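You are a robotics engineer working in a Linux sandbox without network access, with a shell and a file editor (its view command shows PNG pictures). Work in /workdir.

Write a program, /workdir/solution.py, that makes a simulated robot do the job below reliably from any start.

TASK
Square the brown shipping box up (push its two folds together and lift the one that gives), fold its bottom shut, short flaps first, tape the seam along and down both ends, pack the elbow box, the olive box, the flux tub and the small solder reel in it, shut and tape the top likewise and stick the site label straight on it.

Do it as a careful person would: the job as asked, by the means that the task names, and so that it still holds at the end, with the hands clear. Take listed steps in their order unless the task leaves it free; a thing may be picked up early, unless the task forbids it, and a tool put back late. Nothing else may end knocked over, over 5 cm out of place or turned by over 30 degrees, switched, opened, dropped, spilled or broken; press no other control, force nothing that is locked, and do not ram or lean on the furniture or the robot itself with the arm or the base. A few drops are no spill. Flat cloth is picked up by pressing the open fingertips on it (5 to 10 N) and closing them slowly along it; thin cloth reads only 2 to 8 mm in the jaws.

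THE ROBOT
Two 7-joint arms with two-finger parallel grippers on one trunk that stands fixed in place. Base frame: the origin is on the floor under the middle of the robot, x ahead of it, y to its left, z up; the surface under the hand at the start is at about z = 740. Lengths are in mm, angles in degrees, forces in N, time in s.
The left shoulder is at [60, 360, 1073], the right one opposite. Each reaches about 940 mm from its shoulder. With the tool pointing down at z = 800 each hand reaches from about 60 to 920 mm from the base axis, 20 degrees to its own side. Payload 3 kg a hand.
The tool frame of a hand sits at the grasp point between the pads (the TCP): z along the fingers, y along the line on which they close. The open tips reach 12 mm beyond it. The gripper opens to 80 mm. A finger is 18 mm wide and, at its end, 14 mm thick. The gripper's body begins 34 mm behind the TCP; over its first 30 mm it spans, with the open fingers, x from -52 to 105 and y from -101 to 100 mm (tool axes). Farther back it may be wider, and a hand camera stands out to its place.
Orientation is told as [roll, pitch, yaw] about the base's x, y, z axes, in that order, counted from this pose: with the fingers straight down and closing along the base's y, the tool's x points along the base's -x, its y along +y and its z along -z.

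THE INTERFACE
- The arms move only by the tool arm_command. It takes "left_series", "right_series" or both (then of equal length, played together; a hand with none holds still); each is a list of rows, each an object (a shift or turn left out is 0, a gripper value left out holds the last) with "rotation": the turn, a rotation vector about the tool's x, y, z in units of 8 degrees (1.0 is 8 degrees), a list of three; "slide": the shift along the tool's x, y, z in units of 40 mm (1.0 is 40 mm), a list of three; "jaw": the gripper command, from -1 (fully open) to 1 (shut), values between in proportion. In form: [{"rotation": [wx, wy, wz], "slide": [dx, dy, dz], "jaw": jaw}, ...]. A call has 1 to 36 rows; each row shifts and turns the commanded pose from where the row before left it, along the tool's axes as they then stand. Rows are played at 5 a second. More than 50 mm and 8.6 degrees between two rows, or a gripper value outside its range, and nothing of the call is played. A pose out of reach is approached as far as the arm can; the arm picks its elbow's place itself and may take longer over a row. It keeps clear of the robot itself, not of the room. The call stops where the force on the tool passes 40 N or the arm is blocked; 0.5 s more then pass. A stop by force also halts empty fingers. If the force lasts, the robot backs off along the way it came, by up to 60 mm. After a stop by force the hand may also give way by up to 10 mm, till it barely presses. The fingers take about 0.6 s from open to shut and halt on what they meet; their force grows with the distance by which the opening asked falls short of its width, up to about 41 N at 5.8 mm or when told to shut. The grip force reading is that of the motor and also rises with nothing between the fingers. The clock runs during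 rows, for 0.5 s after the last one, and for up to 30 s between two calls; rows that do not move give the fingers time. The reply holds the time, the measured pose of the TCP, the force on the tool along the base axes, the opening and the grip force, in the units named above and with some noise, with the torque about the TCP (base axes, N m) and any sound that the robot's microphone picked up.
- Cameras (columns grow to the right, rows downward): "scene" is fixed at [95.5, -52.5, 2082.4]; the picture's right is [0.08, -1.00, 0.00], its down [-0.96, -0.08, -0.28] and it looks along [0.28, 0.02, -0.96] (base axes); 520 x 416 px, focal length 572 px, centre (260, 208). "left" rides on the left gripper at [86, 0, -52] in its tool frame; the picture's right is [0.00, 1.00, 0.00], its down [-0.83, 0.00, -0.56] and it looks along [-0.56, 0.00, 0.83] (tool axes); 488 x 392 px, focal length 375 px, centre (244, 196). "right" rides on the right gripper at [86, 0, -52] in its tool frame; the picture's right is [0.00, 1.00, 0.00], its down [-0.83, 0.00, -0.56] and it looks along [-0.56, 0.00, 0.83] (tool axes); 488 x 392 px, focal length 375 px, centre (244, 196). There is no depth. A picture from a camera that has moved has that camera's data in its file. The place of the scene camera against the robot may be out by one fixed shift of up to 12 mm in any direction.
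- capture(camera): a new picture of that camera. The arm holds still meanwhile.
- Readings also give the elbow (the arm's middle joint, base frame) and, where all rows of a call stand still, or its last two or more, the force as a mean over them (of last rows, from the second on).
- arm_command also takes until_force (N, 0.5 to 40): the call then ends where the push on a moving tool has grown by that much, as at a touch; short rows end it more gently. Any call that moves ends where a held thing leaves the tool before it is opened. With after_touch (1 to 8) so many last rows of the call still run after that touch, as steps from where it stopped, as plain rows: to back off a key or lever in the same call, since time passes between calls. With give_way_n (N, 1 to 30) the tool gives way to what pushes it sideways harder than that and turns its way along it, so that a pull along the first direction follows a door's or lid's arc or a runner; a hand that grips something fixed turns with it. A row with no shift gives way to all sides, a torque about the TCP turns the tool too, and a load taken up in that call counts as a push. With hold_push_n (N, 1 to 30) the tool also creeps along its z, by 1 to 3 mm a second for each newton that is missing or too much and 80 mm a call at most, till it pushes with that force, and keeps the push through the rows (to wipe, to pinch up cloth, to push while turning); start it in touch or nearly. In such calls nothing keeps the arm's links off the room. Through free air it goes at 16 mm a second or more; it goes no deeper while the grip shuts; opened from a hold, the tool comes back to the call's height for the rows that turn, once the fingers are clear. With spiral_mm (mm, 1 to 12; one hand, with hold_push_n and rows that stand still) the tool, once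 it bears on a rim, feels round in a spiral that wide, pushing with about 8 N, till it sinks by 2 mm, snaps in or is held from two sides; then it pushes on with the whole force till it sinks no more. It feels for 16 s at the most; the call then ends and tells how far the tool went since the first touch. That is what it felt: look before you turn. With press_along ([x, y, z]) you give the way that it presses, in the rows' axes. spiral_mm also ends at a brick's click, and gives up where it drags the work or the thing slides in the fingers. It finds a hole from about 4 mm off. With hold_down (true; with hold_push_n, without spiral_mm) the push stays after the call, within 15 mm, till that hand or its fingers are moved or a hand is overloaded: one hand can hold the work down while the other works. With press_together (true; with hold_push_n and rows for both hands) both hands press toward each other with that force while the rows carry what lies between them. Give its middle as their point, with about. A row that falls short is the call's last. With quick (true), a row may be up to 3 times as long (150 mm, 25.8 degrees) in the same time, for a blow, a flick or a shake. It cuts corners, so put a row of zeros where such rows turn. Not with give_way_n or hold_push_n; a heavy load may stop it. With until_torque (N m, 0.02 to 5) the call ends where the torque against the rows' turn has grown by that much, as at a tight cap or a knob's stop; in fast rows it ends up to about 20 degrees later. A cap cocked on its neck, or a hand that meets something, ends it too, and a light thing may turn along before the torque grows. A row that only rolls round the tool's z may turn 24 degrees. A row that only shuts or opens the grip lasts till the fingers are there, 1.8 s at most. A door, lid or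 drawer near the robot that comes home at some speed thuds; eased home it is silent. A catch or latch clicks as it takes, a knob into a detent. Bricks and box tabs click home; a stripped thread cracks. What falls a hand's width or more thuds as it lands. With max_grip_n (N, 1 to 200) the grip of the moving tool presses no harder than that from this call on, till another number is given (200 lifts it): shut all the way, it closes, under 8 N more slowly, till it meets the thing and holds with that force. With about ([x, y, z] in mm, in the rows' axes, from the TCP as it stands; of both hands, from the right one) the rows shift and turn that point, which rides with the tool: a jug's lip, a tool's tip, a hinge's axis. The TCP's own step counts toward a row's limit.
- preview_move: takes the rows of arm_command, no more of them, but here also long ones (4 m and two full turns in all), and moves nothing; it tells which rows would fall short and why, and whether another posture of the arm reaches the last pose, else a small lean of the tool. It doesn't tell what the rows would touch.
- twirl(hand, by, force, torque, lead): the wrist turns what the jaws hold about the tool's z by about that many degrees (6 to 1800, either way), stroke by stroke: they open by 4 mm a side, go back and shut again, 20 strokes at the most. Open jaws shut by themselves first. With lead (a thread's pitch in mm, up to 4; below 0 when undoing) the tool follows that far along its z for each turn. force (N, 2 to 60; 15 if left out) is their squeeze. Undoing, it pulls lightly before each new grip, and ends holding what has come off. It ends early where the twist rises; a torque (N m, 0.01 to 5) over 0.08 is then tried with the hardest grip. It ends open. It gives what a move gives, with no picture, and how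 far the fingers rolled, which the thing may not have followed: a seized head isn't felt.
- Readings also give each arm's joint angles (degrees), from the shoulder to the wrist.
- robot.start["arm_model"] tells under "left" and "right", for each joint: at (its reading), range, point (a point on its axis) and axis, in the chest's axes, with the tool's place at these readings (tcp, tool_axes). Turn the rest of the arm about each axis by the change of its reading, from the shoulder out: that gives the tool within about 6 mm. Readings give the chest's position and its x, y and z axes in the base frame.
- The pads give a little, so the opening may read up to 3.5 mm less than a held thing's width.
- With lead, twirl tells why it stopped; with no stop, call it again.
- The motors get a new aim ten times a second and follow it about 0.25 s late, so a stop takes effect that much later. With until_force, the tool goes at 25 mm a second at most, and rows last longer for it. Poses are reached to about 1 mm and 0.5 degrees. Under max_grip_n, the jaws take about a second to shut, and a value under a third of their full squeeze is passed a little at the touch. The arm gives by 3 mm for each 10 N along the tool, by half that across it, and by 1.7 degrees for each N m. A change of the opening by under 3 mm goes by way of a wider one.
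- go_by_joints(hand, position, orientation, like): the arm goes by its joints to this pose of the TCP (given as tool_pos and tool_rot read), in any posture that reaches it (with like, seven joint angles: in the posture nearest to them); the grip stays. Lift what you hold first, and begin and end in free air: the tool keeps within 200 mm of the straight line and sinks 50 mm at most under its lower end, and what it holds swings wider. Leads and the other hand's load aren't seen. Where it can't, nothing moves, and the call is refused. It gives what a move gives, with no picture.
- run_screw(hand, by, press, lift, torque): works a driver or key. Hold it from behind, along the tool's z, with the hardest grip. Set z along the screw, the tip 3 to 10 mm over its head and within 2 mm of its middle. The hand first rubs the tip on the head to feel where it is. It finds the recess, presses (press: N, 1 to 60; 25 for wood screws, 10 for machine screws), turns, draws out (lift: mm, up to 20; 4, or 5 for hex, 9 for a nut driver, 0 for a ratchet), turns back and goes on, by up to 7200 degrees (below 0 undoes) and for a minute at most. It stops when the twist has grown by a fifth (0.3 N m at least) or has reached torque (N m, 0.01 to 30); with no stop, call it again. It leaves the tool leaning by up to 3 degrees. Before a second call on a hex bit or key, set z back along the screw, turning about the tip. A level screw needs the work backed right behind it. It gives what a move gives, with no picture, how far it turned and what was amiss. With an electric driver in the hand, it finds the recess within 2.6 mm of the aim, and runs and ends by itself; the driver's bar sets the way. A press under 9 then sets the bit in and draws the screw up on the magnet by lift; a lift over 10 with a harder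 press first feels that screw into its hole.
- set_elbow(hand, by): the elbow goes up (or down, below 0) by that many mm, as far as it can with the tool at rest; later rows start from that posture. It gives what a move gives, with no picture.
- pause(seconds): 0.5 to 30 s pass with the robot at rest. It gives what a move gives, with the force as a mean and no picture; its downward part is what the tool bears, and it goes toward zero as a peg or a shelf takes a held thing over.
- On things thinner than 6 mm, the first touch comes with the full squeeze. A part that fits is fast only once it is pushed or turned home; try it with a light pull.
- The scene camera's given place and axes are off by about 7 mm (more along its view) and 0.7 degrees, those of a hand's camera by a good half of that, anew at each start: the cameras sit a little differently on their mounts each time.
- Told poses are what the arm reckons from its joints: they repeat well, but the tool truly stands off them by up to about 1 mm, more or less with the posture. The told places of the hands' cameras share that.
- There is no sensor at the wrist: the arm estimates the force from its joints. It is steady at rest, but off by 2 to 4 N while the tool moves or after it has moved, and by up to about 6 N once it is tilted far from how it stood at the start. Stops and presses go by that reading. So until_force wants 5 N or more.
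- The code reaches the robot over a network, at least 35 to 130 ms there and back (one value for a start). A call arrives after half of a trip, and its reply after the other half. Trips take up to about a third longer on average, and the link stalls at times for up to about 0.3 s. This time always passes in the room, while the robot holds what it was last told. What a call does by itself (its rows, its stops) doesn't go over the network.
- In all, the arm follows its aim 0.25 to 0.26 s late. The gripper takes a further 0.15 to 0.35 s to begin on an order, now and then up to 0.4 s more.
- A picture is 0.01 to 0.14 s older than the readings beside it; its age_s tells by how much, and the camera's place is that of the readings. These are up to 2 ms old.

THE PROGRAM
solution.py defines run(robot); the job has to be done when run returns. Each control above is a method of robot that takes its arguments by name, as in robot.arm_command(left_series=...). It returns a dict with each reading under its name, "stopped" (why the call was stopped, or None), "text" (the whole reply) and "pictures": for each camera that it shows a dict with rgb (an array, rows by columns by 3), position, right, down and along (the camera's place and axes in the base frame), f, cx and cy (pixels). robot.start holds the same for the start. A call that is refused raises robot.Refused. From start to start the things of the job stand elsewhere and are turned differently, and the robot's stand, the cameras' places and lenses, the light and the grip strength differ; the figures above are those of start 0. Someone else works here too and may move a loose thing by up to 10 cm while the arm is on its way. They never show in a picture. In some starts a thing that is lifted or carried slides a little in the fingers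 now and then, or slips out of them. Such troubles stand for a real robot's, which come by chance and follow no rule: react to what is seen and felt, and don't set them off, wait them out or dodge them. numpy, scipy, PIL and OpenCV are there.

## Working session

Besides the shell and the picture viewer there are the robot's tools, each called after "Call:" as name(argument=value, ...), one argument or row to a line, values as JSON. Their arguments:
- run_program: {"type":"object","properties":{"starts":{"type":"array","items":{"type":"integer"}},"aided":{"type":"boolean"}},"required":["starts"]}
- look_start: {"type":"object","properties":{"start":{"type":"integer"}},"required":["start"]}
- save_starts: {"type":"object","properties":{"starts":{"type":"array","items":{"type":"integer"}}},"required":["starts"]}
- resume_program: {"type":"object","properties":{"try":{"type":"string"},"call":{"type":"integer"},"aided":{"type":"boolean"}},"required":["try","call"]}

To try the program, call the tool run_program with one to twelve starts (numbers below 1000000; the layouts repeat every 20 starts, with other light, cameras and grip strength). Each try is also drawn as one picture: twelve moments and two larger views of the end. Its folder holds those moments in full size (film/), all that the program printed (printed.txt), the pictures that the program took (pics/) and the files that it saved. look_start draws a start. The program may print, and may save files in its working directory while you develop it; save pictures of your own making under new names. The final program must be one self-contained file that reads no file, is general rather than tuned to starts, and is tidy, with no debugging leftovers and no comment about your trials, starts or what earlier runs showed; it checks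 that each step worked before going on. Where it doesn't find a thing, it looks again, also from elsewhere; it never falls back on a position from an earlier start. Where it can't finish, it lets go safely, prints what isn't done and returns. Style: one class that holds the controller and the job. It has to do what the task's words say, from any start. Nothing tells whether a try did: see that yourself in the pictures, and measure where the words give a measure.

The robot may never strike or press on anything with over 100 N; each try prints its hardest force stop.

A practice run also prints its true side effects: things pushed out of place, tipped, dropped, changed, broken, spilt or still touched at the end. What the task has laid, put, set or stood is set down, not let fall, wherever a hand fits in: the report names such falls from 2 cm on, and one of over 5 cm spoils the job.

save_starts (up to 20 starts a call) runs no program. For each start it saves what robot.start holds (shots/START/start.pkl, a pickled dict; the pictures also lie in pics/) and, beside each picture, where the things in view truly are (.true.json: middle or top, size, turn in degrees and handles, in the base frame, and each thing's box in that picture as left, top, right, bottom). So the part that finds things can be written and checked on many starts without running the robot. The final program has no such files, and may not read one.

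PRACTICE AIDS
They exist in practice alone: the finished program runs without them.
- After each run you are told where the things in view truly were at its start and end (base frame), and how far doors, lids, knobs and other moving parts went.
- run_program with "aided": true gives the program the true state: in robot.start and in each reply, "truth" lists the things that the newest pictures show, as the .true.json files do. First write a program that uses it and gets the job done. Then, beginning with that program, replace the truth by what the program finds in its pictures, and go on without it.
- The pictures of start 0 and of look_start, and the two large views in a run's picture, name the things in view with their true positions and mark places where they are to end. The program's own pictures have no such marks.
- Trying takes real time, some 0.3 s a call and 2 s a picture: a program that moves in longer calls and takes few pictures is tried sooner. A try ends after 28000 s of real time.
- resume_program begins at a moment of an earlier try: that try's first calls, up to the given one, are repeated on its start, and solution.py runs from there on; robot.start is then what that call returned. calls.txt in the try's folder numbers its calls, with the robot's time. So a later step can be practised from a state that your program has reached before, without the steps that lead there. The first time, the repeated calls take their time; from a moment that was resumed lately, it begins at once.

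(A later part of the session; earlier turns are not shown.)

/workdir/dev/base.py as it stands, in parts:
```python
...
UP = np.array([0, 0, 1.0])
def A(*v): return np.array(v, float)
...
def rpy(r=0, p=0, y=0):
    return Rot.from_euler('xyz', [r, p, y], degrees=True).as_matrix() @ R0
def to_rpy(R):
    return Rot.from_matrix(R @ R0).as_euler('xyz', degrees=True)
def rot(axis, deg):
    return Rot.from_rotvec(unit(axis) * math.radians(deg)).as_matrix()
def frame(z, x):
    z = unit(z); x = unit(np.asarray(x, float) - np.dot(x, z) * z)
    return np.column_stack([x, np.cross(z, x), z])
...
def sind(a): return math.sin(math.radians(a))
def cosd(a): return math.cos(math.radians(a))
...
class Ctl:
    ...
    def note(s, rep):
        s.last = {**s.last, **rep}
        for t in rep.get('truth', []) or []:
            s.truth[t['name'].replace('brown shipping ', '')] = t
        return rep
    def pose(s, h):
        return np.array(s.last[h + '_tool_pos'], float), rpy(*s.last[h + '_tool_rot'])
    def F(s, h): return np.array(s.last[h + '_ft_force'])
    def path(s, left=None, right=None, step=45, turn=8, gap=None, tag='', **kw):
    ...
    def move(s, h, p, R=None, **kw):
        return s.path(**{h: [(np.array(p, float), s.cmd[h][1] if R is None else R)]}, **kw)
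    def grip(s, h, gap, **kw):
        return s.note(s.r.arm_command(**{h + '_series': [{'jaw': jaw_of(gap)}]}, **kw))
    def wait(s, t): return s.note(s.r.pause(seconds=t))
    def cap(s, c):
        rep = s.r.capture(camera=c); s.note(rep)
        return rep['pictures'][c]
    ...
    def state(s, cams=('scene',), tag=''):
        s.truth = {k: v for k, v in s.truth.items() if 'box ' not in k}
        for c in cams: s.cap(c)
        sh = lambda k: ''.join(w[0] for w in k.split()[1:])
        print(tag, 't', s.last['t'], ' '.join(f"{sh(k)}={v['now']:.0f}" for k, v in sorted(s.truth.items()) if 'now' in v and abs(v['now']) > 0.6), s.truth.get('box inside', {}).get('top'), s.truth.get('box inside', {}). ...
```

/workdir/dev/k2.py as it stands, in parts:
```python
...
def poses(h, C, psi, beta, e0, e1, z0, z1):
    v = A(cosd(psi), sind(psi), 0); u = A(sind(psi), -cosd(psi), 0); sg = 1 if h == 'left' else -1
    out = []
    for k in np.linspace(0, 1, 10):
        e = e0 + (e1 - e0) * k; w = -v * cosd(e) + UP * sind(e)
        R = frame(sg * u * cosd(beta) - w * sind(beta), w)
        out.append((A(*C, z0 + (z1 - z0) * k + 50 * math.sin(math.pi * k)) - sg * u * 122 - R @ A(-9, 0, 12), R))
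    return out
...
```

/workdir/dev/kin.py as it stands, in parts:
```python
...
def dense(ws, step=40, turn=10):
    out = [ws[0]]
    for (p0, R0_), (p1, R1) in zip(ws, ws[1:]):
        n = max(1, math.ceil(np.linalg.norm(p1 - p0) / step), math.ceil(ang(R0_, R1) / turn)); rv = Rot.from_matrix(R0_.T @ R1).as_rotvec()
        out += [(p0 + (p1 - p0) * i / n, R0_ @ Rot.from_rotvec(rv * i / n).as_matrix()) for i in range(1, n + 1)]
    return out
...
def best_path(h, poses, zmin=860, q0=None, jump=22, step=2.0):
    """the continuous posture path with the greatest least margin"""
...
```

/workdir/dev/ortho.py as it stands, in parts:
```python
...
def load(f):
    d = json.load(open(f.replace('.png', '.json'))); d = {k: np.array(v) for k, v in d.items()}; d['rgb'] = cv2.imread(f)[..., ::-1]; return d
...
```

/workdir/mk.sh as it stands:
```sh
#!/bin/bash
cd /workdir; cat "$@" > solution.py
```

Call:
resume_program(
  try="runs/016_start9",
  call=99,
  aided=true,
)

```text
start 9: the program ran to its end; ended at 179 s after 49 calls; force stops 0; side effects: none; picture: runs/019_start9/film.png
truly, at the start (base frame, mm): brown shipping box middle [445.0, -85.0, 742.0], turned -90.0 degrees; elbow box middle [450.0, 225.0, 764.0], turned -90.0 degrees; brown shipping box inside top [400.0, -85.0, 828.0], turned -90.0 degrees; olive box middle [360.0, 128.0, 760.0], turned -90.0 degrees; flux tub middle [450.0, 125.0, 764.0], turned -90.0 degrees; small solder reel middle [360.0, 230.0, 759.0], turned -90.0 degrees; site label middle [589.0, 140.0, 815.0], turned -90.0 degrees; brown shipping box front top flap middle [539.0, -85.0, 742.0], turned to 0.0 degrees (shut 90.0, open 0.0); brown shipping box back top flap middle [539.0, -255.0, 752.0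], turned to 0.0 degrees (shut 90.0, open 0.0); brown shipping box left top flap middle [535.0, -50.0, 749.0], turned to 0.0 degrees (shut 90.0, open 0.0); shipping box leaflet middle [815.0, -170.0, 873.0], turned -90.0 degrees; brown shipping box back wall middle [445.0, -255.0, 752.0], turned to 178.0 degrees (shut 90.0, open 0.0); brown shipping box left wall middle [445.0, -50.0, 749.0], turned to 2.0 degrees (shut 90.0, open 0.0); brown shipping box front bottom flap middle [351.0, -85.0, 742.0], turned to 0.0 degrees (shut 90.0, open 0.0); brown shipping box left bottom flap middle [355.0, -50.0, 749.0], turned to 0.0 degrees (shut 90.0, open 0.0); brown shipping box back bottom flap middle [351.0, -255.0, 752.0], turned to 0.0 degrees (shut 90.0, open 0.0)
truly, at the end (base frame, mm): brown shipping box middle [352.0, -122.0, 876.0], turned -88.0 degrees; elbow box middle [450.0, 225.0, 764.0], turned -90.0 degrees; brown shipping box inside top [438.0, -118.0, 921.0], turned -88.0 degrees; olive box middle [361.0, 128.0, 760.0], turned -90.0 degrees; flux tub middle [454.0, 128.0, 764.0], turned -100.0 degrees; small solder reel middle [360.0, 230.0, 759.0], turned -90.0 degrees; site label middle [589.0, 140.0, 815.0], turned -90.0 degrees; brown shipping box right bottom flap middle [443.0, -199.0, 931.0], turned to 79.5 degrees (shut 90.0, open 0.0); brown shipping box left bottom flap middle [435.0, -41.0, 928.0], turned to 83.0 degrees (shut 90.0, open 0.0); brown shipping box back bottom flap middle [525.0, -117.0, 970.0], turned to 0.1 degrees (shut 90.0, open 0.0); brown shipping box front bottom flap middle [353.0, -122.0, 970.0], turned to 1.0 degrees (shut 90.0, open 0.0); brown shipping box left wall middle [434.0, 2.0, 876.0], turned to 89.1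 degrees (shut 90.0, open 0.0); brown shipping box right wall middle [444.0, -241.0, 876.0], turned to 89.1 degrees (shut 90.0, open 0.0); brown shipping box back wall middle [525.0, -117.0, 876.0], turned to 90.9 degrees (shut 90.0, open 0.0); brown shipping box left top flap middle [434.0, 2.0, 787.0], turned to -0.0 degrees (shut 90.0, open 0.0); brown shipping box right top flap middle [444.0, -241.0, 787.0], turned to -0.0 degrees (shut 90.0, open 0.0)
truly, parts that move: brown shipping box front top flap turns from 90 (shut) to 0 (open) degrees: 0 at the start, 0 to 0 on the way, 0 at the end; brown shipping box back top flap turns from 90 (shut) to 0 (open) degrees: 0 at the start, 0 to 1 on the way, 0.6 at the end; brown shipping box left top flap turns from 90 (shut) to 0 (open) degrees: 0 at the start, 0 to 0 on the way, -0 at the end; brown shipping box back wall turns from 90 (shut) to 0 (open) degrees: 178 at the start, 90.9 to 178 on the way, 90.9 at the end; brown shipping box left wall turns from 90 (shut) to 0 (open) degrees: 2 at the start, 2 to 89.1 on the way, 89.1 at the end; brown shipping box front bottom flap turns from 90 (shut) to 0 (open) degrees: 0 at the start, 0 to 1.1 on the way, 1 at the end; brown shipping box left bottom flap turns from 90 (shut) to 0 (open) degrees: 0 at the start, 0 to 146.3 on the way, 83 at the end; brown shipping box back bottom flap turns from 90 (shut) to 0 (open) degrees: 0 at the start, 0 to 0.1 on the way, 0.1 at the end
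130 [0.1 1.  5.1] [ 1.  -1.8  6.8] t 81.8 btf=1 bw=91 fbf=1 lbf=125 lw=89 rbf=122 rw=89 [440.0, -118.0, 921.0] -89.0 tilt 90
off 10 [ 0.4 -0.3 -0.8] [ 1.3 -1.   0.4] t 83.4 bw=91 fbf=1 lbf=75 lw=89 rbf=74 rw=89 [439.0, -118.0, 921.0] -89.0 tilt 90
130 [-0.8 -0.9  4.7] [-0.1  1.3  5.2] t 106.1 btf=1 bw=91 fbf=1 lbf=128 lw=89 rbf=122 rw=89 None None tilt 90
off 20 [ 0.1 -0.2 -0.2] [ 1.6  0.  -0.5] t 107.7 bw=91 fbf=1 lbf=78 lw=89 rbf=74 rw=89 [439.0, -120.0, 921.0] -88.0 tilt 90
130 [-1.  -0.3  5.7] [1.7 1.4 5.3] t 140.4 btf=1 bw=91 fbf=1 lbf=129 lw=89 rbf=123 rw=89 None None tilt 90
off 30 [-1.5 -0.9  0.6] [ 0.4 -0.4  0.3] t 141.9 bw=91 fbf=1 lbf=78 lw=89 rbf=74 rw=89 [439.0, -119.0, 921.0] -88.0 tilt 90
wait [-1.4  1.1  0.4] [ 0.8 -0.8  0.2] t 172.7 bw=91 fbf=1 lbf=78 lw=89 rbf=74 rw=89 [439.0, -119.0, 921.0] -88.0 tilt 90
140 [ 1.1 -3.   5.6] [0.9 1.9 5.2] t 175.1 bw=91 fbf=1 lbf=138 lw=89 rbf=134 rw=89 None None tilt 90
148 [-0.8 -3.9  4.6] [-0.8  3.3  4.3] t 176.0 bw=91 fbf=1 lbf=146 lw=89 rbf=141 rw=89 None None tilt 90
off [-1.2 -0.4 -0.6] [ 2.  -0.8 -0.1] t 177.6 bw=91 fbf=1 lbf=83 lw=89 rbf=80 rw=89 [438.0, -118.0, 921.0] -88.0 tilt 90
up [-0.3  2.1  0.5] [ 1.5 -0.5 -1. ] t 178.8 bw=91 fbf=1 lbf=83 lw=89 rbf=80 rw=89 [438.0, -118.0, 921.0] -88.0 tilt 90
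```

```bash
cd /workdir
tail -1 runs/019_start9/calls.txt
cat > dev/e1.py <<'E'
def run(robot):
    c = Ctl(robot)
    v = A(cosd(2), sind(2), 0); u = np.cross(v, UP); C = A(439, -119.5, 927)
    def rep(tag): c.state(('scene', 'left', 'right'), tag=f'{tag} {c.F("left")} {c.F("right")} {c.truth.get("box", {}).get("centre")} {c.truth.get("box", {}).get("yaw")}')
    def sh(ph, r, up=0):
        out = []
        for sg in (1, -1):
            n = sg * u   # inward
            P = C - 4 * UP - n * 120 + r * (n * sind(ph) + UP * cosd(ph)) + 3.5 * (-n * cosd(ph) + UP * sind(ph))
            off = np.interp(ph, [80, 100], [52, 42])
            out.append((P - n * off + UP * (12 + up), frame(-UP, -v)))
        return out
    def lg(ph, r, up=0, t=20, d=45):
        out = []
        for sg in (1, -1):
            n = -sg * v   # inward for this hand's flap; left takes the far one
            P = C - n * 85 - sg * u * d + r * (n * sind(ph) + UP * cosd(ph)) + 3.5 * (-n * cosd(ph) + UP * sind(ph))
            R = frame(sg * u * sind(t) - UP * cosd(t), -sg * u)
            out.append((P - n * 12 - R @ A(9, 0, 12) + UP * up, R))
        return out
    def go(H, **kw): return c.path(left=[h[0] for h in H], right=[h[1] for h in H], **kw)
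    for T, top in ((0, 0), (8, 143), (8, 149), (8, 155), (8, 160)):
        if T:
            go([sh(90, 36, 130)], gap=80)
            go([sh(90, 36, 20), sh(105, 34), sh(130, 34), sh(top, 34)], step=15); c.wait(T); rep(top)
            go([sh(130, 34), sh(90, 36, 10), sh(90, 36, 130)]); rep('rest')
        go([lg(-12, 72, 70, d=90), lg(-12, 72, 50), lg(-12, 72)], gap=0)
        go([lg(0, 72)])
        r = go([lg(15, 70), lg(30, 68), lg(40, 66)], until_force=12); rep('push')
        if not r['stopped']: break
        go([lg(-12, 72), lg(-12, 72, 70, d=90)])
    else: return
    go([lg(45, 66), lg(60, 64)], step=15); rep(60)
    go([lg(75, 62), lg(88, 60)], step=15); rep(88)
    go([lg(92, 60)], step=15); rep(92)
    c.wait(10); rep('wait')
    go([lg(60, 64), lg(30, 68), lg(10, 72, 40, d=80)], step=20); rep('off')
E
./mk.sh dev/base.py dev/e1.py
```

```text
148 179.0 s capture
```

Call:
resume_program(
  try="runs/019_start9",
  call=148,
  aided=true,
)

```text
start 9: the program ran to its end; ended at 252 s after 60 calls; force stops 0; side effects: none; picture: runs/020_start9/film.png
truly, at the start (base frame, mm): brown shipping box middle [445.0, -85.0, 742.0], turned -90.0 degrees; elbow box middle [450.0, 225.0, 764.0], turned -90.0 degrees; brown shipping box inside top [400.0, -85.0, 828.0], turned -90.0 degrees; olive box middle [360.0, 128.0, 760.0], turned -90.0 degrees; flux tub middle [450.0, 125.0, 764.0], turned -90.0 degrees; small solder reel middle [360.0, 230.0, 759.0], turned -90.0 degrees; site label middle [589.0, 140.0, 815.0], turned -90.0 degrees; brown shipping box front top flap middle [539.0, -85.0, 742.0], turned to 0.0 degrees (shut 90.0, open 0.0); brown shipping box back top flap middle [539.0, -255.0, 752.0], turned to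 0.0 degrees (shut 90.0, open 0.0); brown shipping box left top flap middle [535.0, -50.0, 749.0], turned to 0.0 degrees (shut 90.0, open 0.0); shipping box leaflet middle [815.0, -170.0, 873.0], turned -90.0 degrees; brown shipping box back wall middle [445.0, -255.0, 752.0], turned to 178.0 degrees (shut 90.0, open 0.0); brown shipping box left wall middle [445.0, -50.0, 749.0], turned to 2.0 degrees (shut 90.0, open 0.0); brown shipping box front bottom flap middle [351.0, -85.0, 742.0], turned to 0.0 degrees (shut 90.0, open 0.0); brown shipping box left bottom flap middle [355.0, -50.0, 749.0], turned to 0.0 degrees (shut 90.0, open 0.0); brown shipping box back bottom flap middle [351.0, -255.0, 752.0], turned to 0.0 degrees (shut 90.0, open 0.0)
truly, at the end (base frame, mm): brown shipping box middle [352.0, -128.0, 876.0], turned -84.0 degrees; elbow box middle [450.0, 225.0, 764.0], turned -90.0 degrees; olive box middle [361.0, 128.0, 760.0], turned -90.0 degrees; flux tub middle [454.0, 128.0, 764.0], turned -100.0 degrees; small solder reel middle [360.0, 230.0, 759.0], turned -90.0 degrees; site label middle [589.0, 140.0, 815.0], turned -90.0 degrees; brown shipping box back bottom flap middle [490.0, -114.0, 953.0], turned to 52.4 degrees (shut 90.0, open 0.0); brown shipping box front bottom flap middle [386.0, -124.0, 953.0], turned to 52.8 degrees (shut 90.0, open 0.0); brown shipping box right bottom flap middle [447.0, -197.0, 925.0], turned to 87.8 degrees (shut 90.0, open 0.0); brown shipping box left bottom flap middle [429.0, -41.0, 925.0], turned to 87.9 degrees (shut 90.0, open 0.0); brown shipping box back wall middle [524.0, -111.0, 876.0], turned to 90.6 degrees (shut 90.0, open 0.0); brown shipping box right wall middle [451.0, -240.0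, 876.0], turned to 89.4 degrees (shut 90.0, open 0.0); brown shipping box left wall middle [425.0, 2.0, 876.0], turned to 89.4 degrees (shut 90.0, open 0.0); brown shipping box front top flap middle [352.0, -128.0, 783.0], turned to 1.0 degrees (shut 90.0, open 0.0); brown shipping box back top flap middle [524.0, -111.0, 783.0], turned to 0.2 degrees (shut 90.0, open 0.0); brown shipping box left top flap middle [425.0, 2.0, 787.0], turned to -0.0 degrees (shut 90.0, open 0.0)
truly, parts that move: brown shipping box front top flap turns from 90 (shut) to 0 (open) degrees: 0 at the start, -0.1 to 1.1 on the way, 1 at the end; brown shipping box back top flap turns from 90 (shut) to 0 (open) degrees: 0 at the start, 0 to 1.1 on the way, 0.2 at the end; brown shipping box left top flap turns from 90 (shut) to 0 (open) degrees: 0 at the start, 0 to 0 on the way, -0 at the end; brown shipping box back wall turns from 90 (shut) to 0 (open) degrees: 178 at the start, 90.2 to 178 on the way, 90.6 at the end; brown shipping box left wall turns from 90 (shut) to 0 (open) degrees: 2 at the start, 2 to 89.9 on the way, 89.4 at the end; brown shipping box front bottom flap turns from 90 (shut) to 0 (open) degrees: 0 at the start, 0 to 89.8 on the way, 52.8 at the end; brown shipping box left bottom flap turns from 90 (shut) to 0 (open) degrees: 0 at the start, 0 to 146.3 on the way, 87.9 at the end; brown shipping box back bottom flap turns from 90 (shut) to 0 (open) degrees: 0 at the start, 0 to 89.1 on the way, 52.4 at the end
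bf=83 lw=89 rbf=80 rw=89 [438.0, -118.0, 921.0] -86.0 tilt 90
143 [-0.9 -1.7  3.8] [2.4 3.1 3.5] [351.0, -122.0, 876.0] -86.0 t 201.2 bbf=1 bw=92 fbf=4 ftf=1 lbf=138 lw=88 rbf=139 rw=88 None None tilt 90
rest [-1.3  1.7  0.4] [ 0.1  0.  -1.2] [351.0, -123.0, 876.0] -86.0 t 202.9 bbf=1 bw=92 fbf=4 lbf=83 lw=88 rbf=84 rw=88 [438.0, -117.0, 921.0] -86.0 tilt 90
 l [ 509.6  -74.9 1005.5] err [14.8  2.  11.3] 0.4 F [2.9 4.3 2.4] gap 0.0 stopped in row 3 (right hand): the force on the tool changed by as muc
 r [ 370.2 -163.4 1005.9] err [-13.   -1.3  11.7] 0.2 F [-3.1 -4.6  3.3] gap 0.0 stopped in row 3 (right hand): the force on the tool changed by as muc
push [2.9 4.3 2.4] [-3.1 -4.6  3.3] [353.0, -126.0, 876.0] -85.0 t 209.9 bbf=22 btf=1 bw=90 fbf=23 lbf=84 lw=90 rbf=84 rw=90 [439.0, -118.0, 921.0] -85.0 tilt 90
 l [431.   17.8 908. ] err [-3.1 -4.1  0.3] 0.2 F [-1.4 -2.5  4.4] gap 79.9 
149 [-0.7 -2.4  4. ] [0.7 2.5 3.7] [352.0, -126.0, 876.0] -85.0 t 226.0 bbf=8 bw=91 fbf=9 lbf=142 lw=89 rbf=142 rw=89 None None tilt 90
rest [-0.6  2.5 -0.9] [ 2.7 -0.4 -0.5] [351.0, -126.0, 876.0] -85.0 t 227.8 bbf=8 bw=91 fbf=9 lbf=84 lw=89 rbf=87 rw=89 [438.0, -118.0, 921.0] -85.0 tilt 90
 l [ 551.1  -78.8 1010.9] err [-1.8 -3.9 -0.2] 0.3 F [-3.8 -0.4  1.6] gap 0.0 
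 l [ 536.   -78.7 1012.3] err [-2.  -3.3 -1.1] 0.3 F [-1.5  0.2  0.5] gap 0.0 
push [-0.4  2.8  6.1] [-1.2 -1.4  8.6] [352.0, -127.0, 876.0] -85.0 t 235.0 bbf=37 btf=1 bw=90 fbf=38 lbf=86 lw=90 rbf=87 rw=90 [439.0, -119.0, 921.0] -85.0 tilt 90
 l [478.6 -81.  978.7] err [-2.3 -3.6  2.3] 0.5 F [-1.2 -0.3  6.5] gap 0.0 
60 [-1.2 -0.3  6.5] [0.6 0.  7.9] [352.0, -128.0, 876.0] -85.0 t 236.4 bbf=57 bw=90 fbf=58 lbf=88 lw=90 rbf=88 rw=90 None None tilt 90
 l [470.5 -81.7 948.4] err [-4.2 -4.1  1.5] 0.5 F [-5.4 -0.5  5.6] gap 0.0 
88 [-5.4 -0.5  5.6] [ 4.3 -2.   6.6] [352.0, -128.0, 876.0] -85.0 t 237.8 bbf=85 bw=90 fbf=85 ftf=1 lbf=90 lw=90 rbf=89 [438.0, -119.0, 921.0] -85.0 tilt 90
 l [470.7 -81.6 944.5] err [-3.8 -4.   1.7] 0.5 F [-7.6  0.9  4.4] gap 0.0 
92 [-7.6  0.9  4.4] [ 5.2 -0.5  6.6] [352.0, -128.0, 876.0] -85.0 t 238.7 bbf=89 bw=90 fbf=89 ftf=1 lbf=90 lw=90 [438.0, -119.0, 921.0] -85.0 tilt 90
wait [-6.2  0.9  4.2] [ 5.3 -0.6  5.7] [352.0, -128.0, 876.0] -85.0 t 249.5 bbf=89 bw=90 fbf=90 ftf=1 lbf=90 lw=90 [438.0, -119.0, 921.0] -85.0 tilt 90
off [-1.4  0.7 -0.8] [ 1.1  0.8 -0.6] [352.0, -128.0, 876.0] -84.0 t 252.0 bbf=52 bw=91 fbf=53 ftf=1 lbf=88 lw=89 rbf=88 rw=89 [438.0, -118.0, 921.0] -84.0 tilt 90
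```

```bash
cd /workdir
tail -1 runs/020_start9/calls.txt
cat > dev/k3.py <<'E'
from kin import *
import json
def gun_grip(gx, gy, roller, g, om, cam):
    gz = np.cross(gx, gy); z = -gz * cosd(om) + gx * sind(om)
    return roller - (141 - g) * gx + 32.5 * gy, frame(z, cam * gx)
if __name__ == '__main__':
  for i in range(20):
    th = {}
    for c in ['scene', 'left', 'right']:
        for t in json.load(open(f'../shots/{i}/pics/000_{c}.true.json'))['things']: th[t['name']] = t
    t = th.get('red tape gun')
    if not t: print(i, 'unseen'); continue
    gx = A(cosd(t['yaw']), sind(t['yaw']), 0); gy = np.cross(UP, gx); ro = np.array(t['centre']) + 141 * gx - 50 * gy
    out = []
    for cam in (-1, 1):
        for om in (0, 20, 30):
            p, R = gun_grip(gx, gy, ro, -70, om, cam)
            out.append(round(best_path('right', dense([(p + UP * 120, R), (p, R)]), zmin=850)[0]))
    print(i, t['centre'][:2], t['yaw'], out)
E
cd dev; python k3.py
```

```text
208 252.2 s capture
0 unseen
1 unseen
2 unseen
3 [533.0, -552.0] -18.0 [32, 23, 29, 32, 23, 29]
4 unseen
5 [451.0, -627.0] 13.0 [32, 27, 25, 32, 27, 25]
6 [495.0, -530.0] 11.0 [28, 21, 19, 28, 21, 19]
7 unseen
8 [477.0, -483.0] -26.0 [18, 18, 17, 18, 18, 18]
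9 unseen
10 unseen
11 unseen
12 unseen
13 unseen
14 unseen
15 unseen
16 unseen
17 unseen
18 [584.0, -458.0] 17.0 [39, 31, 29, 39, 31, 29]
19 [553.0, -529.0] -10.0 [34, 25, 31, 34, 25, 31]
```

```bash
cd /workdir/dev; cat > k4.py <<'E'
from k3 import *
print('pickup, om 0/20/30 per yaw -25,0,25')
for x in (430, 470, 550, 750):
    for y in (-430, -500, -620):
        o = []
        for yaw in (-25, 0, 25):
            gx = A(cosd(yaw), sind(yaw), 0); gy = np.cross(UP, gx); ro = A(x, y, 769) + 141 * gx - 50 * gy
            o.append([round(best_path('right', dense([(p + UP * 100, R), (p, R)]), zmin=850, step=3)[0]) for p, R in [gun_grip(gx, gy, ro, -70, om, -1) for om in (0, 20, 30)]])
        print(x, y, o)
def tape(C, a, om, cam, gs):
    T = A(-sind(a), cosd(a), 0); out = []
    for (s, h), gam in zip(((-137, -50), (-137, 13), (0, 13), (137, 13), (137, -50)), gs):
        gx = -UP * cosd(gam) + T * sind(gam); gy = -T * cosd(gam) - UP * sind(gam)
        out.append(gun_grip(gx, gy, A(*C) + T * s + UP * h, -70, om, cam))
    return dense(out, 50, 12)
for gs in ((-10, -10, -30, -50, -50), (20, 10, -30, -60, -75)):
  print('tape', gs, 'per om 20,30 x cam -1,1; bottom, top')
  for C in ((440, -120), (440, -200), (440, -290), (500, -200), (580, -230), (700, -230)):
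    for a in (0, 15):
        print(C, a, [[round(best_path('right', tape((*C, z), a, om, cam, gs), step=3)[0]) for z in (930, 848)] for om in (20, 30) for cam in (-1, 1)])
E
python k4.py
```

```text
pickup, om 0/20/30 per yaw -25,0,25
430 -430 [[8, 16, 10], [9, 17, 11], [13, 14, 20]]
430 -500 [[11, 18, 11], [14, 20, 18], [18, 13, 12]]
430 -620 [[23, 19, 23], [26, 19, 18], [31, 28, 28]]
470 -430 [[15, 22, 16], [16, 22, 17], [20, 13, 20]]
470 -500 [[18, 22, 17], [20, 18, 23], [25, 18, 17]]
470 -620 [[28, 20, 26], [32, 24, 23], [37, 33, 32]]
550 -430 [[29, 21, 28], [30, 21, 28], [33, 26, 24]]
550 -500 [[31, 23, 28], [33, 25, 31], [37, 31, 29]]
550 -620 [[40, 30, 34], [43, 35, 33], [48, 43, 42]]
750 -430 [[59, 47, 42], [59, 52, 50], [56, 56, 49]]
750 -500 [[58, 49, 38], [57, 51, 49], [54, 55, 55]]
750 -620 [[53, 50, 43], [52, 52, 48], [48, 51, 51]]
tape (-10, -10, -30, -50, -50) per om 20,30 x cam -1,1; bottom, top
(440, -120) 0 [[14, 10], [12, 0], [7, 11], [7, 10]]
(440, -120) 15 [[14, 7], [14, 7], [15, 14], [15, 14]]
(440, -200) 0 [[10, 3], [9, 3], [6, 9], [6, 9]]
(440, -200) 15 [[13, 7], [13, 7], [11, 13], [11, 13]]
(440, -290) 0 [[10, 3], [10, 3], [5, 8], [5, 8]]
(440, -290) 15 [[11, 6], [11, 6], [6, 9], [6, 9]]
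(500, -200) 0 [[16, 9], [17, 9], [17, 17], [18, 17]]
(500, -200) 15 [[20, 9], [20, 9], [23, 20], [23, 20]]
(580, -230) 0 [[23, 7], [23, 7], [33, 25], [32, 25]]
(580, -230) 15 [[25, 14], [25, 14], [35, 26], [34, 26]]
(700, -230) 0 [[22, 9], [22, 9], [43, 28], [42, 28]]
(700, -230) 15 [[26, 15], [26, 16], [48, 31], [48, 31]]
tape (20, 10, -30, -60, -75) per om 20,30 x cam -1,1; bottom, top
(440, -120) 0 [[6, -10], [6, 0], [-8, 7], [5, 6]]
(440, -120) 15 [[19, 10], [17, 9], [16, 18], [16, 16]]
(440, -200) 0 [[11, 5], [11, 4], [5, 10], [5, 7]]
(440, -200) 15 [[17, 8], [16, 7], [11, 14], [11, 12]]
(440, -290) 0 [[11, 5], [10, 4], [5, -11], [5, 6]]
(440, -290) 15 [[13, 5], [11, 4], [6, 4], [6, 7]]
(500, -200) 0 [[18, 8], [18, 8], [18, 19], [18, 17]]
(500, -200) 15 [[23, 15], [20, 15], [23, 23], [23, 19]]
(580, -230) 0 [[22, 9], [22, 9], [34, 26], [33, 26]]
(580, -230) 15 [[30, 16], [30, 16], [35, 31], [34, 29]]
(700, -230) 0 [[24, 11], [24, 11], [41, 30], [40, 30]]
(700, -230) 15 [[29, 16], [29, 16], [38, 21], [38, 21]]
```

```bash
cd /workdir
sed -n '/^LO = /,$p' dev/kin.py > dev/ik.py; sed -n '/^def dense/,/^    return out/p' dev/kin.py >> dev/ik.py
cat > dev/tp.py <<'E'
def gun_grip(gx, gy, roller, g=-70, om=20):
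    gz = np.cross(gx, gy); z = -gz * cosd(om) + gx * sind(om)
    return roller - (141 - g) * gx + 32.5 * gy, frame(z, -gx)
def joints(c, h, poses):
    m, qs = best_path(h, dense(poses, 50, 12), step=3); p, R = poses[0]
    print('margin', m, qs[0][:7])
    r = c.note(c.r.go_by_joints(hand=h, position=list(map(float, p)), orientation=list(map(float, to_rpy(R))), like=list(map(float, qs[0][:7]))))
    c.cmd[h] = (p, R); print('   got', np.array(c.last[h + '_joint angles']), c.pose(h)[0] - p)
v = A(cosd(5.5), sind(5.5), 0); u = np.cross(v, UP); C = A(438, -119.5, 930.5); T = -u
def gp(s, h, gam):
    gx = -UP * cosd(gam) + T * sind(gam); gy = -T * cosd(gam) - UP * sind(gam)
    return gun_grip(gx, gy, C + T * s + UP * h)
def hold(h, t=40, d=85):
    R = frame(u * sind(t) - UP * cosd(t), -u)
    return C - u * d + UP * h - R @ A(9, 0, 12), R
E
cat > dev/e1.py <<'E'
def run(robot):
    c = Ctl(robot)
    def rep(tag): c.state(('scene', 'left'), tag=f'{tag} {c.F("left")} {c.F("right")} {c.truth.get("box", {}).get("centre")} {c.truth.get("box", {}).get("yaw")}')
    c.path(left=[hold(110)], right=[(A(420, -400, 1120), c.cmd['right'][1])], gap=80)
    p, R = gun_grip(A(1, 0, 0), A(0, 1, 0), A(465 + 141, -489 - 50, 769))
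    joints(c, 'right', [(p + UP * 120, R), (p, R)])
    c.move('right', p, step=25, gap=60, tag='down'); c.grip('right', 0); print(c.last['right_finger_gap'])
    c.move('right', p + UP * 250, step=25)
    c.path(left=[hold(50), hold(20), hold(-2)], step=12, tag='hold'); c.wait(5); rep('hold')
    joints(c, 'right', [gp(-190, 20, 0), gp(-150, -45, 0), gp(-136, -45, 0), gp(-136, 13, 0), gp(-100, 13, -30), gp(137, 13, -30), gp(137, -50, -50)])
    c.path(right=[gp(-150, -45, 0)], tag='by'); rep('by')
E
./mk.sh dev/base.py dev/ik.py dev/tp.py dev/e1.py
```

```text
(no output)
```

Call:
resume_program(
  try="runs/020_start9",
  call=208,
  aided=true,
)

```text
start 9: the program crashed; ended at 273 s after 10 calls; force stops 0; side effects: order box back bottom is still touched; order box front bottom is still touched; order gun is still touched; picture: runs/021_start9/film.png
truly, at the start (base frame, mm): brown shipping box middle [445.0, -85.0, 742.0], turned -90.0 degrees; elbow box middle [450.0, 225.0, 764.0], turned -90.0 degrees; brown shipping box inside top [400.0, -85.0, 828.0], turned -90.0 degrees; olive box middle [360.0, 128.0, 760.0], turned -90.0 degrees; flux tub middle [450.0, 125.0, 764.0], turned -90.0 degrees; small solder reel middle [360.0, 230.0, 759.0], turned -90.0 degrees; site label middle [589.0, 140.0, 815.0], turned -90.0 degrees; brown shipping box front top flap middle [539.0, -85.0, 742.0], turned to 0.0 degrees (shut 90.0, open 0.0); brown shipping box back top flap middle [539.0, -255.0, 752.0], turned to 0.0 degrees (shut 90.0, open 0.0); brown shipping box left top flap middle [535.0, -50.0, 749.0], turned to 0.0 degrees (shut 90.0, open 0.0); shipping box leaflet middle [815.0, -170.0, 873.0], turned -90.0 degrees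; brown shipping box back wall middle [445.0, -255.0, 752.0], turned to 178.0 degrees (shut 90.0, open 0.0); brown shipping box left wall middle [445.0, -50.0, 749.0], turned to 2.0 degrees (shut 90.0, open 0.0); brown shipping box front bottom flap middle [351.0, -85.0, 742.0], turned to 0.0 degrees (shut 90.0, open 0.0); brown shipping box left bottom flap middle [355.0, -50.0, 749.0], turned to 0.0 degrees (shut 90.0, open 0.0); brown shipping box back bottom flap middle [351.0, -255.0, 752.0], turned to 0.0 degrees (shut 90.0, open 0.0)
truly, at the end (base frame, mm): brown shipping box middle [351.0, -128.0, 876.0], turned -84.0 degrees; elbow box middle [450.0, 225.0, 764.0], turned -90.0 degrees; olive box middle [361.0, 128.0, 760.0], turned -90.0 degrees; flux tub middle [454.0, 128.0, 764.0], turned -100.0 degrees; small solder reel middle [360.0, 230.0, 759.0], turned -90.0 degrees; site label middle [589.0, 140.0, 815.0], turned -90.0 degrees; brown shipping box left bottom flap middle [429.0, -41.0, 923.0], turned to 89.6 degrees (shut 90.0, open 0.0); brown shipping box left wall middle [425.0, 2.0, 876.0], turned to 89.5 degrees (shut 90.0, open 0.0); red tape gun middle [465.0, -489.0, 1019.0], turned 0.0 degrees; brown shipping box back bottom flap middle [481.0, -115.0, 929.0], turned to 87.0 degrees (shut 90.0, open 0.0); brown shipping box front bottom flap middle [394.0, -123.0, 929.0], turned to 87.5 degrees (shut 90.0, open 0.0); brown shipping box back wall middle [524.0, -111.0, 876.0], turned to 90.5 degrees (shut 90.0, open 0.0); brown shipping box left top flap middle [425.0, 2.0, 786.0], turned to -0.0 degrees (shut 90.0, open 0.0); brown shipping box right bottom flap middle [446.0, -197.0, 924.0], turned to 89.6 degrees (shut 90.0, open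 0.0); brown shipping box back top flap middle [524.0, -111.0, 783.0], turned to 0.2 degrees (shut 90.0, open 0.0); brown shipping box front top flap middle [352.0, -128.0, 783.0], turned to 1.0 degrees (shut 90.0, open 0.0)
truly, parts that move: brown shipping box front top flap turns from 90 (shut) to 0 (open) degrees: 0 at the start, -0.1 to 1.1 on the way, 1 at the end; brown shipping box back top flap turns from 90 (shut) to 0 (open) degrees: 0 at the start, 0 to 1.1 on the way, 0.2 at the end; brown shipping box left top flap turns from 90 (shut) to 0 (open) degrees: 0 at the start, 0 to 0 on the way, -0 at the end; brown shipping box back wall turns from 90 (shut) to 0 (open) degrees: 178 at the start, 90.2 to 178 on the way, 90.5 at the end; brown shipping box left wall turns from 90 (shut) to 0 (open) degrees: 2 at the start, 2 to 89.9 on the way, 89.5 at the end; brown shipping box front bottom flap turns from 90 (shut) to 0 (open) degrees: 0 at the start, 0 to 89.8 on the way, 87.5 at the end; brown shipping box left bottom flap turns from 90 (shut) to 0 (open) degrees: 0 at the start, 0 to 141.7 on the way, 89.6 at the end; brown shipping box back bottom flap turns from 90 (shut) to 0 (open) degrees: 0 at the start, 0 to 89.1 on the way, 87 at the end
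margin 15.511766756434682 [-105.7   16.7   86.3  144.9  147.9  -17.5 -173. ]
   got [-106.8   18.2   89.   146.1  141.4  -17.9 -165.5] [-0.1  0.  -0.4]
down r [ 395.  -506.8  769.2] err [ 0.  -0.3  0.2] 0.2 F [ 1.6 -0.4 -0.2] gap 59.9 
21.8
hold l [430.8 -34.1 946. ] err [ 1.  -0.   2.5] 0.3 F [-1.3 -0.5  9.4] gap 79.2 
hold [-3.2  0.9 10.7] [ 2.  -1.1 -4.8] [351.0, -128.0, 876.0] -84.0 t 272.7 bbf=87 bw=90 fbf=88 ftf=1 lbf=90 lw=90 rbf=90 [438.0, -119.0, 921.0] -84.0 tilt 90
margin 11.662672745588765 [  17.7  -46.   -25.   155.2 -145.6    1.5  -53. ]
Traceback (most recent call last):
  File "solution.py", line 157, in run
    joints(c, 'right', [gp(-190, 20, 0), gp(-150, -45, 0), gp(-136, -45, 0), gp(-136, 13, 0), gp(-100, 13, -30), gp(137, 13, -30), gp(137, -50, -50)])
    ~~~~~~^^^^^^^^^^^^^^^^^^^^^^^^^^^^^^^^^^^^^^^^^^^^^^^^^^^^^^^^^^^^^^^^^^^^^^^^^^^^^^^^^^^^^^^^^^^^^^^^^^^^^^^^^^^^^^^^^^^^^^^^^^^^^^^^^^^^^^^^^^^^
  File "solution.py", line 139, in joints
    r = c.note(c.r.go_by_joints(hand=h, position=list(map(float, p)), orientation=list(map(float, to_rpy(R))), like=list(map(float, qs[0][:7]))))
               ~~~~~~~~~~~~~~~~^^^^^^^^^^^^^^^^^^^^^^^^^^^^^^^^^^^^^^^^^^^^^^^^^^^^^^^^^^^^^^^^^^^^^^^^^^^^^^^^^^^^^^^^^^^^^^^^^^^^^^^^^^^^^^^^^
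Refused: it found no way there; nothing moved
```

```bash
cd /workdir/dev; cat > k5.py <<'E'
from k3 import *
def seq(G, yaw, C, a, om, cam, gs=(0, 0, -30, -50, -50)):
    gx = A(cosd(yaw), sind(yaw), 0); gy = np.cross(UP, gx); ro = A(*G, 769) + 141 * gx - 50 * gy
    p, R = gun_grip(gx, gy, ro, -70, om, cam); out = [(p, R), (p + UP * 150, R)]
    T = A(-sind(a), cosd(a), 0); tp = []
    for (s, h), gam in zip(((-137, -50), (-137, 13), (0, 13), (137, 13), (137, -50)), gs):
        gx = -UP * cosd(gam) + T * sind(gam); gy = -T * cosd(gam) - UP * sind(gam)
        tp.append(gun_grip(gx, gy, A(*C) + T * s + UP * h, -70, om, cam))
    mid = (A(max(p[0], tp[0][0][0]) + 60, -480, 1100), tp[0][1])
    return dense(out + [mid] + tp, 50, 12)
if __name__ == '__main__':
  for C in ((440, -120), (540, -150), (540, -250)):
    for om in (20, 30):
        for cam in (-1, 1):
            o = []
            for z in (930, 848):
                m, qs = best_path('right', seq((465, -489), 0, (*C, z), 5, om, cam), step=3)
                o.append(f'{m:.0f} ' + ('' if qs is None else f'{qs[0][3:7].round()} {qs[-10][3:7].round()} {qs[-1][3:7].round()} el {qs[-10][7:10].round()}'))
            print(C, om, cam, *o, sep=' | ')
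E
python k5.py
```

```text
(440, -120) | 20 | -1 | -32  | -33 
(440, -120) | 20 | 1 | 9 [ 151. -125.   17. -116.] [158.  96.  21. -38.] [121.  20.  32.  22.] el [-171. -132. 1108.] | 4 [ 151. -125.   17. -116.] [157. 116.  13. -47.] [120.  23.  31.  28.] el [-166. -127. 1109.]
(440, -120) | 30 | -1 | -30  | -31 
(440, -120) | 30 | 1 | 7 [ 152. -144.   21. -110.] [ 157. -104.   86.   79.] [110. -70.  74.  73.] el [ 176. -596. 1267.] | 7 [ 152. -144.   21. -110.] [ 161. -106.   66.   94.] [ 114. -149.  137.   61.] el [ 117. -537. 1341.]
(540, -150) | 20 | -1 | -32  | -33 
(540, -150) | 20 | 1 | -32  | 6 [ 151. -125.   17. -116.] [141. 143.  13. -89.] [118.  19.  19.  28.] el [ -47.  -70. 1179.]
(540, -150) | 30 | -1 | -30  | -31 
(540, -150) | 30 | 1 | 8 [ 152. -144.   21. -110.] [145. -76.   4.  79.] [112.  32.  38.  10.] el [ -14. -266. 1377.] | 8 [ 152. -144.   21. -110.] [ 154. -137.   94.   67.] [ 112. -154.  126.   55.] el [ 254. -620. 1111.]
(540, -250) | 20 | -1 | 2 [ 151. -125.   17.   64.] [142. 154.   7.  43.] [101. 160. -29.  49.] el [ -22. -187. 1337.] | 4 [ 151. -125.   17.   64.] [149. 155.  22.  64.] [100. 158. -28.  61.] el [ -18.  -92. 1242.]
(540, -250) | 20 | 1 | 9 [ 151. -125.   17. -116.] [ 142.  150.    8. -131.] [134.  45.  12.  -2.] el [ -25. -176. 1329.] | 4 [ 151. -125.   17. -116.] [ 149.  155.   22. -116.] [ 100.  158.  -28. -119.] el [ -18.  -92. 1242.]
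(540, -250) | 30 | -1 | -31  | -32 
(540, -250) | 30 | 1 | 8 [ 152. -144.   21. -110.] [157.  45. -15. -35.] [129.  44.  28.  -2.] el [  -9. -268. 1379.] | 8 [ 152. -144.   21. -110.] [ 159. -136.   81.   58.] [ 131. -155.  128.   55.] el [ 146. -674. 1092.]
```

```bash
cd /workdir/dev; cat > k6.py <<'E'
from k3 import *
def tape(C, a, om, cam, g, gs=(0, 0, -25, -40, -40)):
    T = A(-sind(a), cosd(a), 0); out = []
    for (s, h), gam in zip(((-137, -50), (-137, 13), (0, 13), (137, 13), (137, -50)), gs):
        gx = -UP * cosd(gam) + T * sind(gam); gy = -T * cosd(gam) - UP * sind(gam)
        out.append(gun_grip(gx, gy, A(*C) + T * s + UP * h, g, om, cam))
    return dense(out, 70, 15)
AS = (-60, -30, 0, 30, 60, 75, 90, 105, 120, 150, 180)
print(AS)
for om, g in ((0, -70), (25, -70), (45, -120), (60, -128), (85, -128)):
    for C in ((450, -170), (540, -150), (540, -270)):
        print(om, C, ' '.join('%3d' % max(-1, max(min(best_path('right', tape((*C, z), a, om, cam, g), step=4, jump=28)[0] for z in (930, 848)) for cam in (-1, 1))) for a in AS))
E
time python k6.py
```

```text
(-60, -30, 0, 30, 60, 75, 90, 105, 120, 150, 180)
0 (450, -170)  14  -1  -1  -1  -1  -1  -1  -1  21  46  25
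0 (540, -150)   8   9  -1  -1   0  -1  -1   8  31  -1  -1
0 (540, -270)   6  10  -1  -1  -1  -1   4  26  40  31   8
25 (450, -170)   7  -1   5  15   1  -1  -1  -1  10  40  42
25 (540, -150)  -1   7  16  23   3  -1  -1  -1  17  -1  -1
25 (540, -270)   6   8  17  15  -1  -1  -1  14  31  42  24
45 (450, -170)  -1  -1   5  14   0  -1  -1  -1  -1  32  53
45 (540, -150)  -1  -1  21  29  12  -1  -1  -1   3  -1  -1
45 (540, -270)  -1   8  23  19  -1  -1  -1   1  20  40  35
60 (450, -170)  -1  -1  13  23   9  -1  -1  -1  -1  25  55
60 (540, -150)  -1  -1  27  36  15  -1  -1  -1  -1  -1  40
60 (540, -270)  -1  -1  28  26  -1  -1  -1  -1  12  47  52
85 (450, -170)  -1  -1  28  40  27  10  -1  -1  -1  10  39
85 (540, -150)  -1  -1  -1  54  31  13  -1  -1  -1  17  53
85 (540, -270)  -1  -1  43  43  12  -1  -1  -1  -1  31  54
real	0m8.011s
user	0m8.074s
sys	0m0.108s
```

```bash
cd /workdir/dev; cat > k7.py <<'E'
from k3 import *
import kin
from k6b import tape
AS = (0, 15, 30, 45)
base_ik = kin.all_ik
def normal(h, p, R, step=1.0):
    o = base_ik(h, p, R, step); return o[(abs(o[:, 4]) < 100) & (o[:, 9] > 1150) & (o[:, 8] < -250) & (abs(o[:, 0]) < 100)]
kin.all_ik = normal
print(AS, 'cam -1 | cam +1')
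for om, g in ((30, -93), (39, -120), (50, -128), (60, -128), (75, -128)):
    for C in ((450, -170), (540, -150), (540, -270)):
        print(om, C, *[' '.join('%3d' % max(-1, min(best_path('right', tape((*C, z), a, om, cam, g), step=2, jump=28)[0] for z in (930, 848))) for a in AS) for cam in (-1, 1)], sep=' | ')
m, qs = best_path('right', tape((540, -150, 930), 15, 60, -1, -128), step=2, jump=28); print(m, qs)
m, qs = best_path('right', tape((540, -150, 930), 15, 60, 1, -128), step=2, jump=28); print(m, qs)
E
sed -n '1,7p' k6.py > k6b.py; time python k7.py
```

```text
(0, 15, 30, 45) cam -1 | cam +1
30 | (450, -170) |  -1  -1  -1  -1 |  -1  -1  -1  -1
30 | (540, -150) |  -1  -1  -1  -1 |  -1  -1  -1  -1
30 | (540, -270) |  -1  -1  -1  -1 |  -1  -1  -1  -1
39 | (450, -170) |  -1   7  14   9 |  -1   7  14   9
39 | (540, -150) |  -1  -1  -1  14 |  -1  -1  -1  16
39 | (540, -270) |  -1  23  13  -1 |  -1  23  13  -1
50 | (450, -170) |  -1  15  18  13 |  -1  15  18  13
50 | (540, -150) |  -1  -1  32  25 |  -1  -1  32  25
50 | (540, -270) |  24  26  21   9 |  24  26  21   9
60 | (450, -170) |  -1  20  24  19 |  -1  20  24  19
60 | (540, -150) |  -1  -1  37  28 |  -1  -1  37  30
60 | (540, -270) |  28  32  27  13 |  28  32  27  13
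75 | (450, -170) |  -1  -1  34  29 |  -1  -1  34  29
75 | (540, -150) |  -1  -1  40  29 |  -1  -1  47  40
75 | (540, -270) |  37  42  31  20 |  37  42  36  23
40.6825730232579 [[ -98.4   55.3  116.5  133.3  -62.9   56.3 -149.    98.2 -607.1 1283.1  432.5 -401.2 1290.6   40.7]
 [  72.3  -43.8  -54.7  128.3  -45.1   53.9 -159.    68.  -555.9 1334.2  423.3 -389.4 1350.2   45.7]
 [  58.8  -31.2  -39.3  131.3  -36.7   47.8 -159.    48.4 -480.2 1376.5  403.  -313.4 1349.9   42.7]
 [  36.6  -23.2  -12.7  131.7  -28.8   45.4 -159.    30.4 -404.6 1395.2  382.6 -237.2 1348.    42.3]
 [   1.8  -22.1   26.4  129.6  -18.8   45.4 -161.     8.3 -324.8 1393.5  360.6 -158.8 1343.    44.4]
 [  26.8  -14.3   13.1  123.   -36.5   56.5 -145.    51.6 -343.3 1399.1  354.1  -97.3 1351.7   51. ]
 [ -66.1   12.2  121.4  114.1  -54.2   73.9 -131.   134.4 -354.1 1391.   348.   -26.6 1353.8   42.6]
 [ -17.4   20.6   86.   103.6  -64.4   89.2 -125.   195.6 -316.3 1366.9  333.8   50.9 1347.7   70.4]
 [   7.2   34.1   76.    90.6  -76.1  105.3 -123.   242.1 -256.1 1323.4  315.   129.6 1336.4   64.9]
 [   6.2   39.2   76.3   96.   -79.7  103.7 -117.   265.  -257.3 1305.6  321.9  130.4 1279.4   59.8]]
40.6825730232579 [[ -98.4   55.3  116.5  133.3  -62.9   56.3   31.    98.2 -607.1 1283.1  432.5 -401.2 1290.6   40.7]
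 [  72.3  -43.8  -54.7  128.3  -45.1   53.9   21.    68.  -555.9 1334.2  423.3 -389.4 1350.2   45.7]
 [  58.8  -31.2  -39.3  131.3  -36.7   47.8   21.    48.4 -480.2 1376.5  403.  -313.4 1349.9   42.7]
 [  36.6  -23.2  -12.7  131.7  -28.8   45.4   21.    30.4 -404.6 1395.2  382.6 -237.2 1348.    42.3]
 [   1.8  -22.1   26.4  129.6  -18.8   45.4   19.     8.3 -324.8 1393.5  360.6 -158.8 1343.    44.4]
 [  26.8  -14.3   13.1  123.   -36.5   56.5   35.    51.6 -343.3 1399.1  354.1  -97.3 1351.7   51. ]
 [ -66.1   12.2  121.4  114.1  -54.2   73.9   49.   134.4 -354.1 1391.   348.   -26.6 1353.8   42.6]
 [ -17.4   20.6   86.   103.6  -64.4   89.2   55.   195.6 -316.3 1366.9  333.8   50.9 1347.7   64. ]
 [   7.2   34.1   76.    90.6  -76.1  105.3   57.   242.1 -256.1 1323.4  315.   129.6 1336.4   62. ]
 [   6.2   39.2   76.3   96.   -79.7  103.7   63.   265.  -257.3 1305.6  321.9  130.4 1279.4   56. ]]
real	0m2.887s
user	0m2.921s
sys	0m0.089s
```

```bash
cd /workdir
cat > dev/e1.py <<'E'
def run(robot):
    c = Ctl(robot)
    def gun(tag):
        c.cap('scene'); c.cap('right'); t = c.truth.get('red tape gun'); p, R = c.pose('right')
        ce = R.T @ (np.array(t['centre']) - p); hd = R.T @ (np.array(t['handles'][0]) - p)
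        print(tag, 'gun in tool', ce, hd, 'om %.0f' % math.degrees(math.atan2((ce - hd)[2], -(ce - hd)[0])), 'F', c.F('right'), 'gap', c.last['right_finger_gap'], c.last['right_finger_force'], c.last['right_wrist_torque'])
    c.path(left=[hold(110)], right=[(A(420, -400, 1120), rpy(0, 0, 0))], gap=80)
    G = A(465, -489, 769); g = -130; gx = A(1, 0, 0)
    p = G + A(g, -17.5, 0); N = A(465 + 150, p[1], 740)
    c.move('right', p + UP * 100, gap=50); c.move('right', p, step=25, tag='down'); print(c.last['right_joint angles'])
    c.grip('right', 0, max_grip_n=15); c.wait(1); gun('grip')
    arc = lambda e: (N + rot(A(0, 1, 0), e) @ (p - N), rpy())
    for a, b in ((0, 20), (20, 45), (45, 70)):
        c.path(right=[arc(e) for e in np.linspace(a, b, 6)[1:]]); gun(b)
    c.move('right', arc(82)[0] + UP * 40, step=15); gun('air')
    c.grip('right', 0, max_grip_n=6); c.wait(2); gun('light')
    c.grip('right', 0, max_grip_n=200); c.wait(1); gun('hard')
E
./mk.sh dev/base.py dev/ik.py dev/tp.py dev/e1.py
```

```text
(no output)
```

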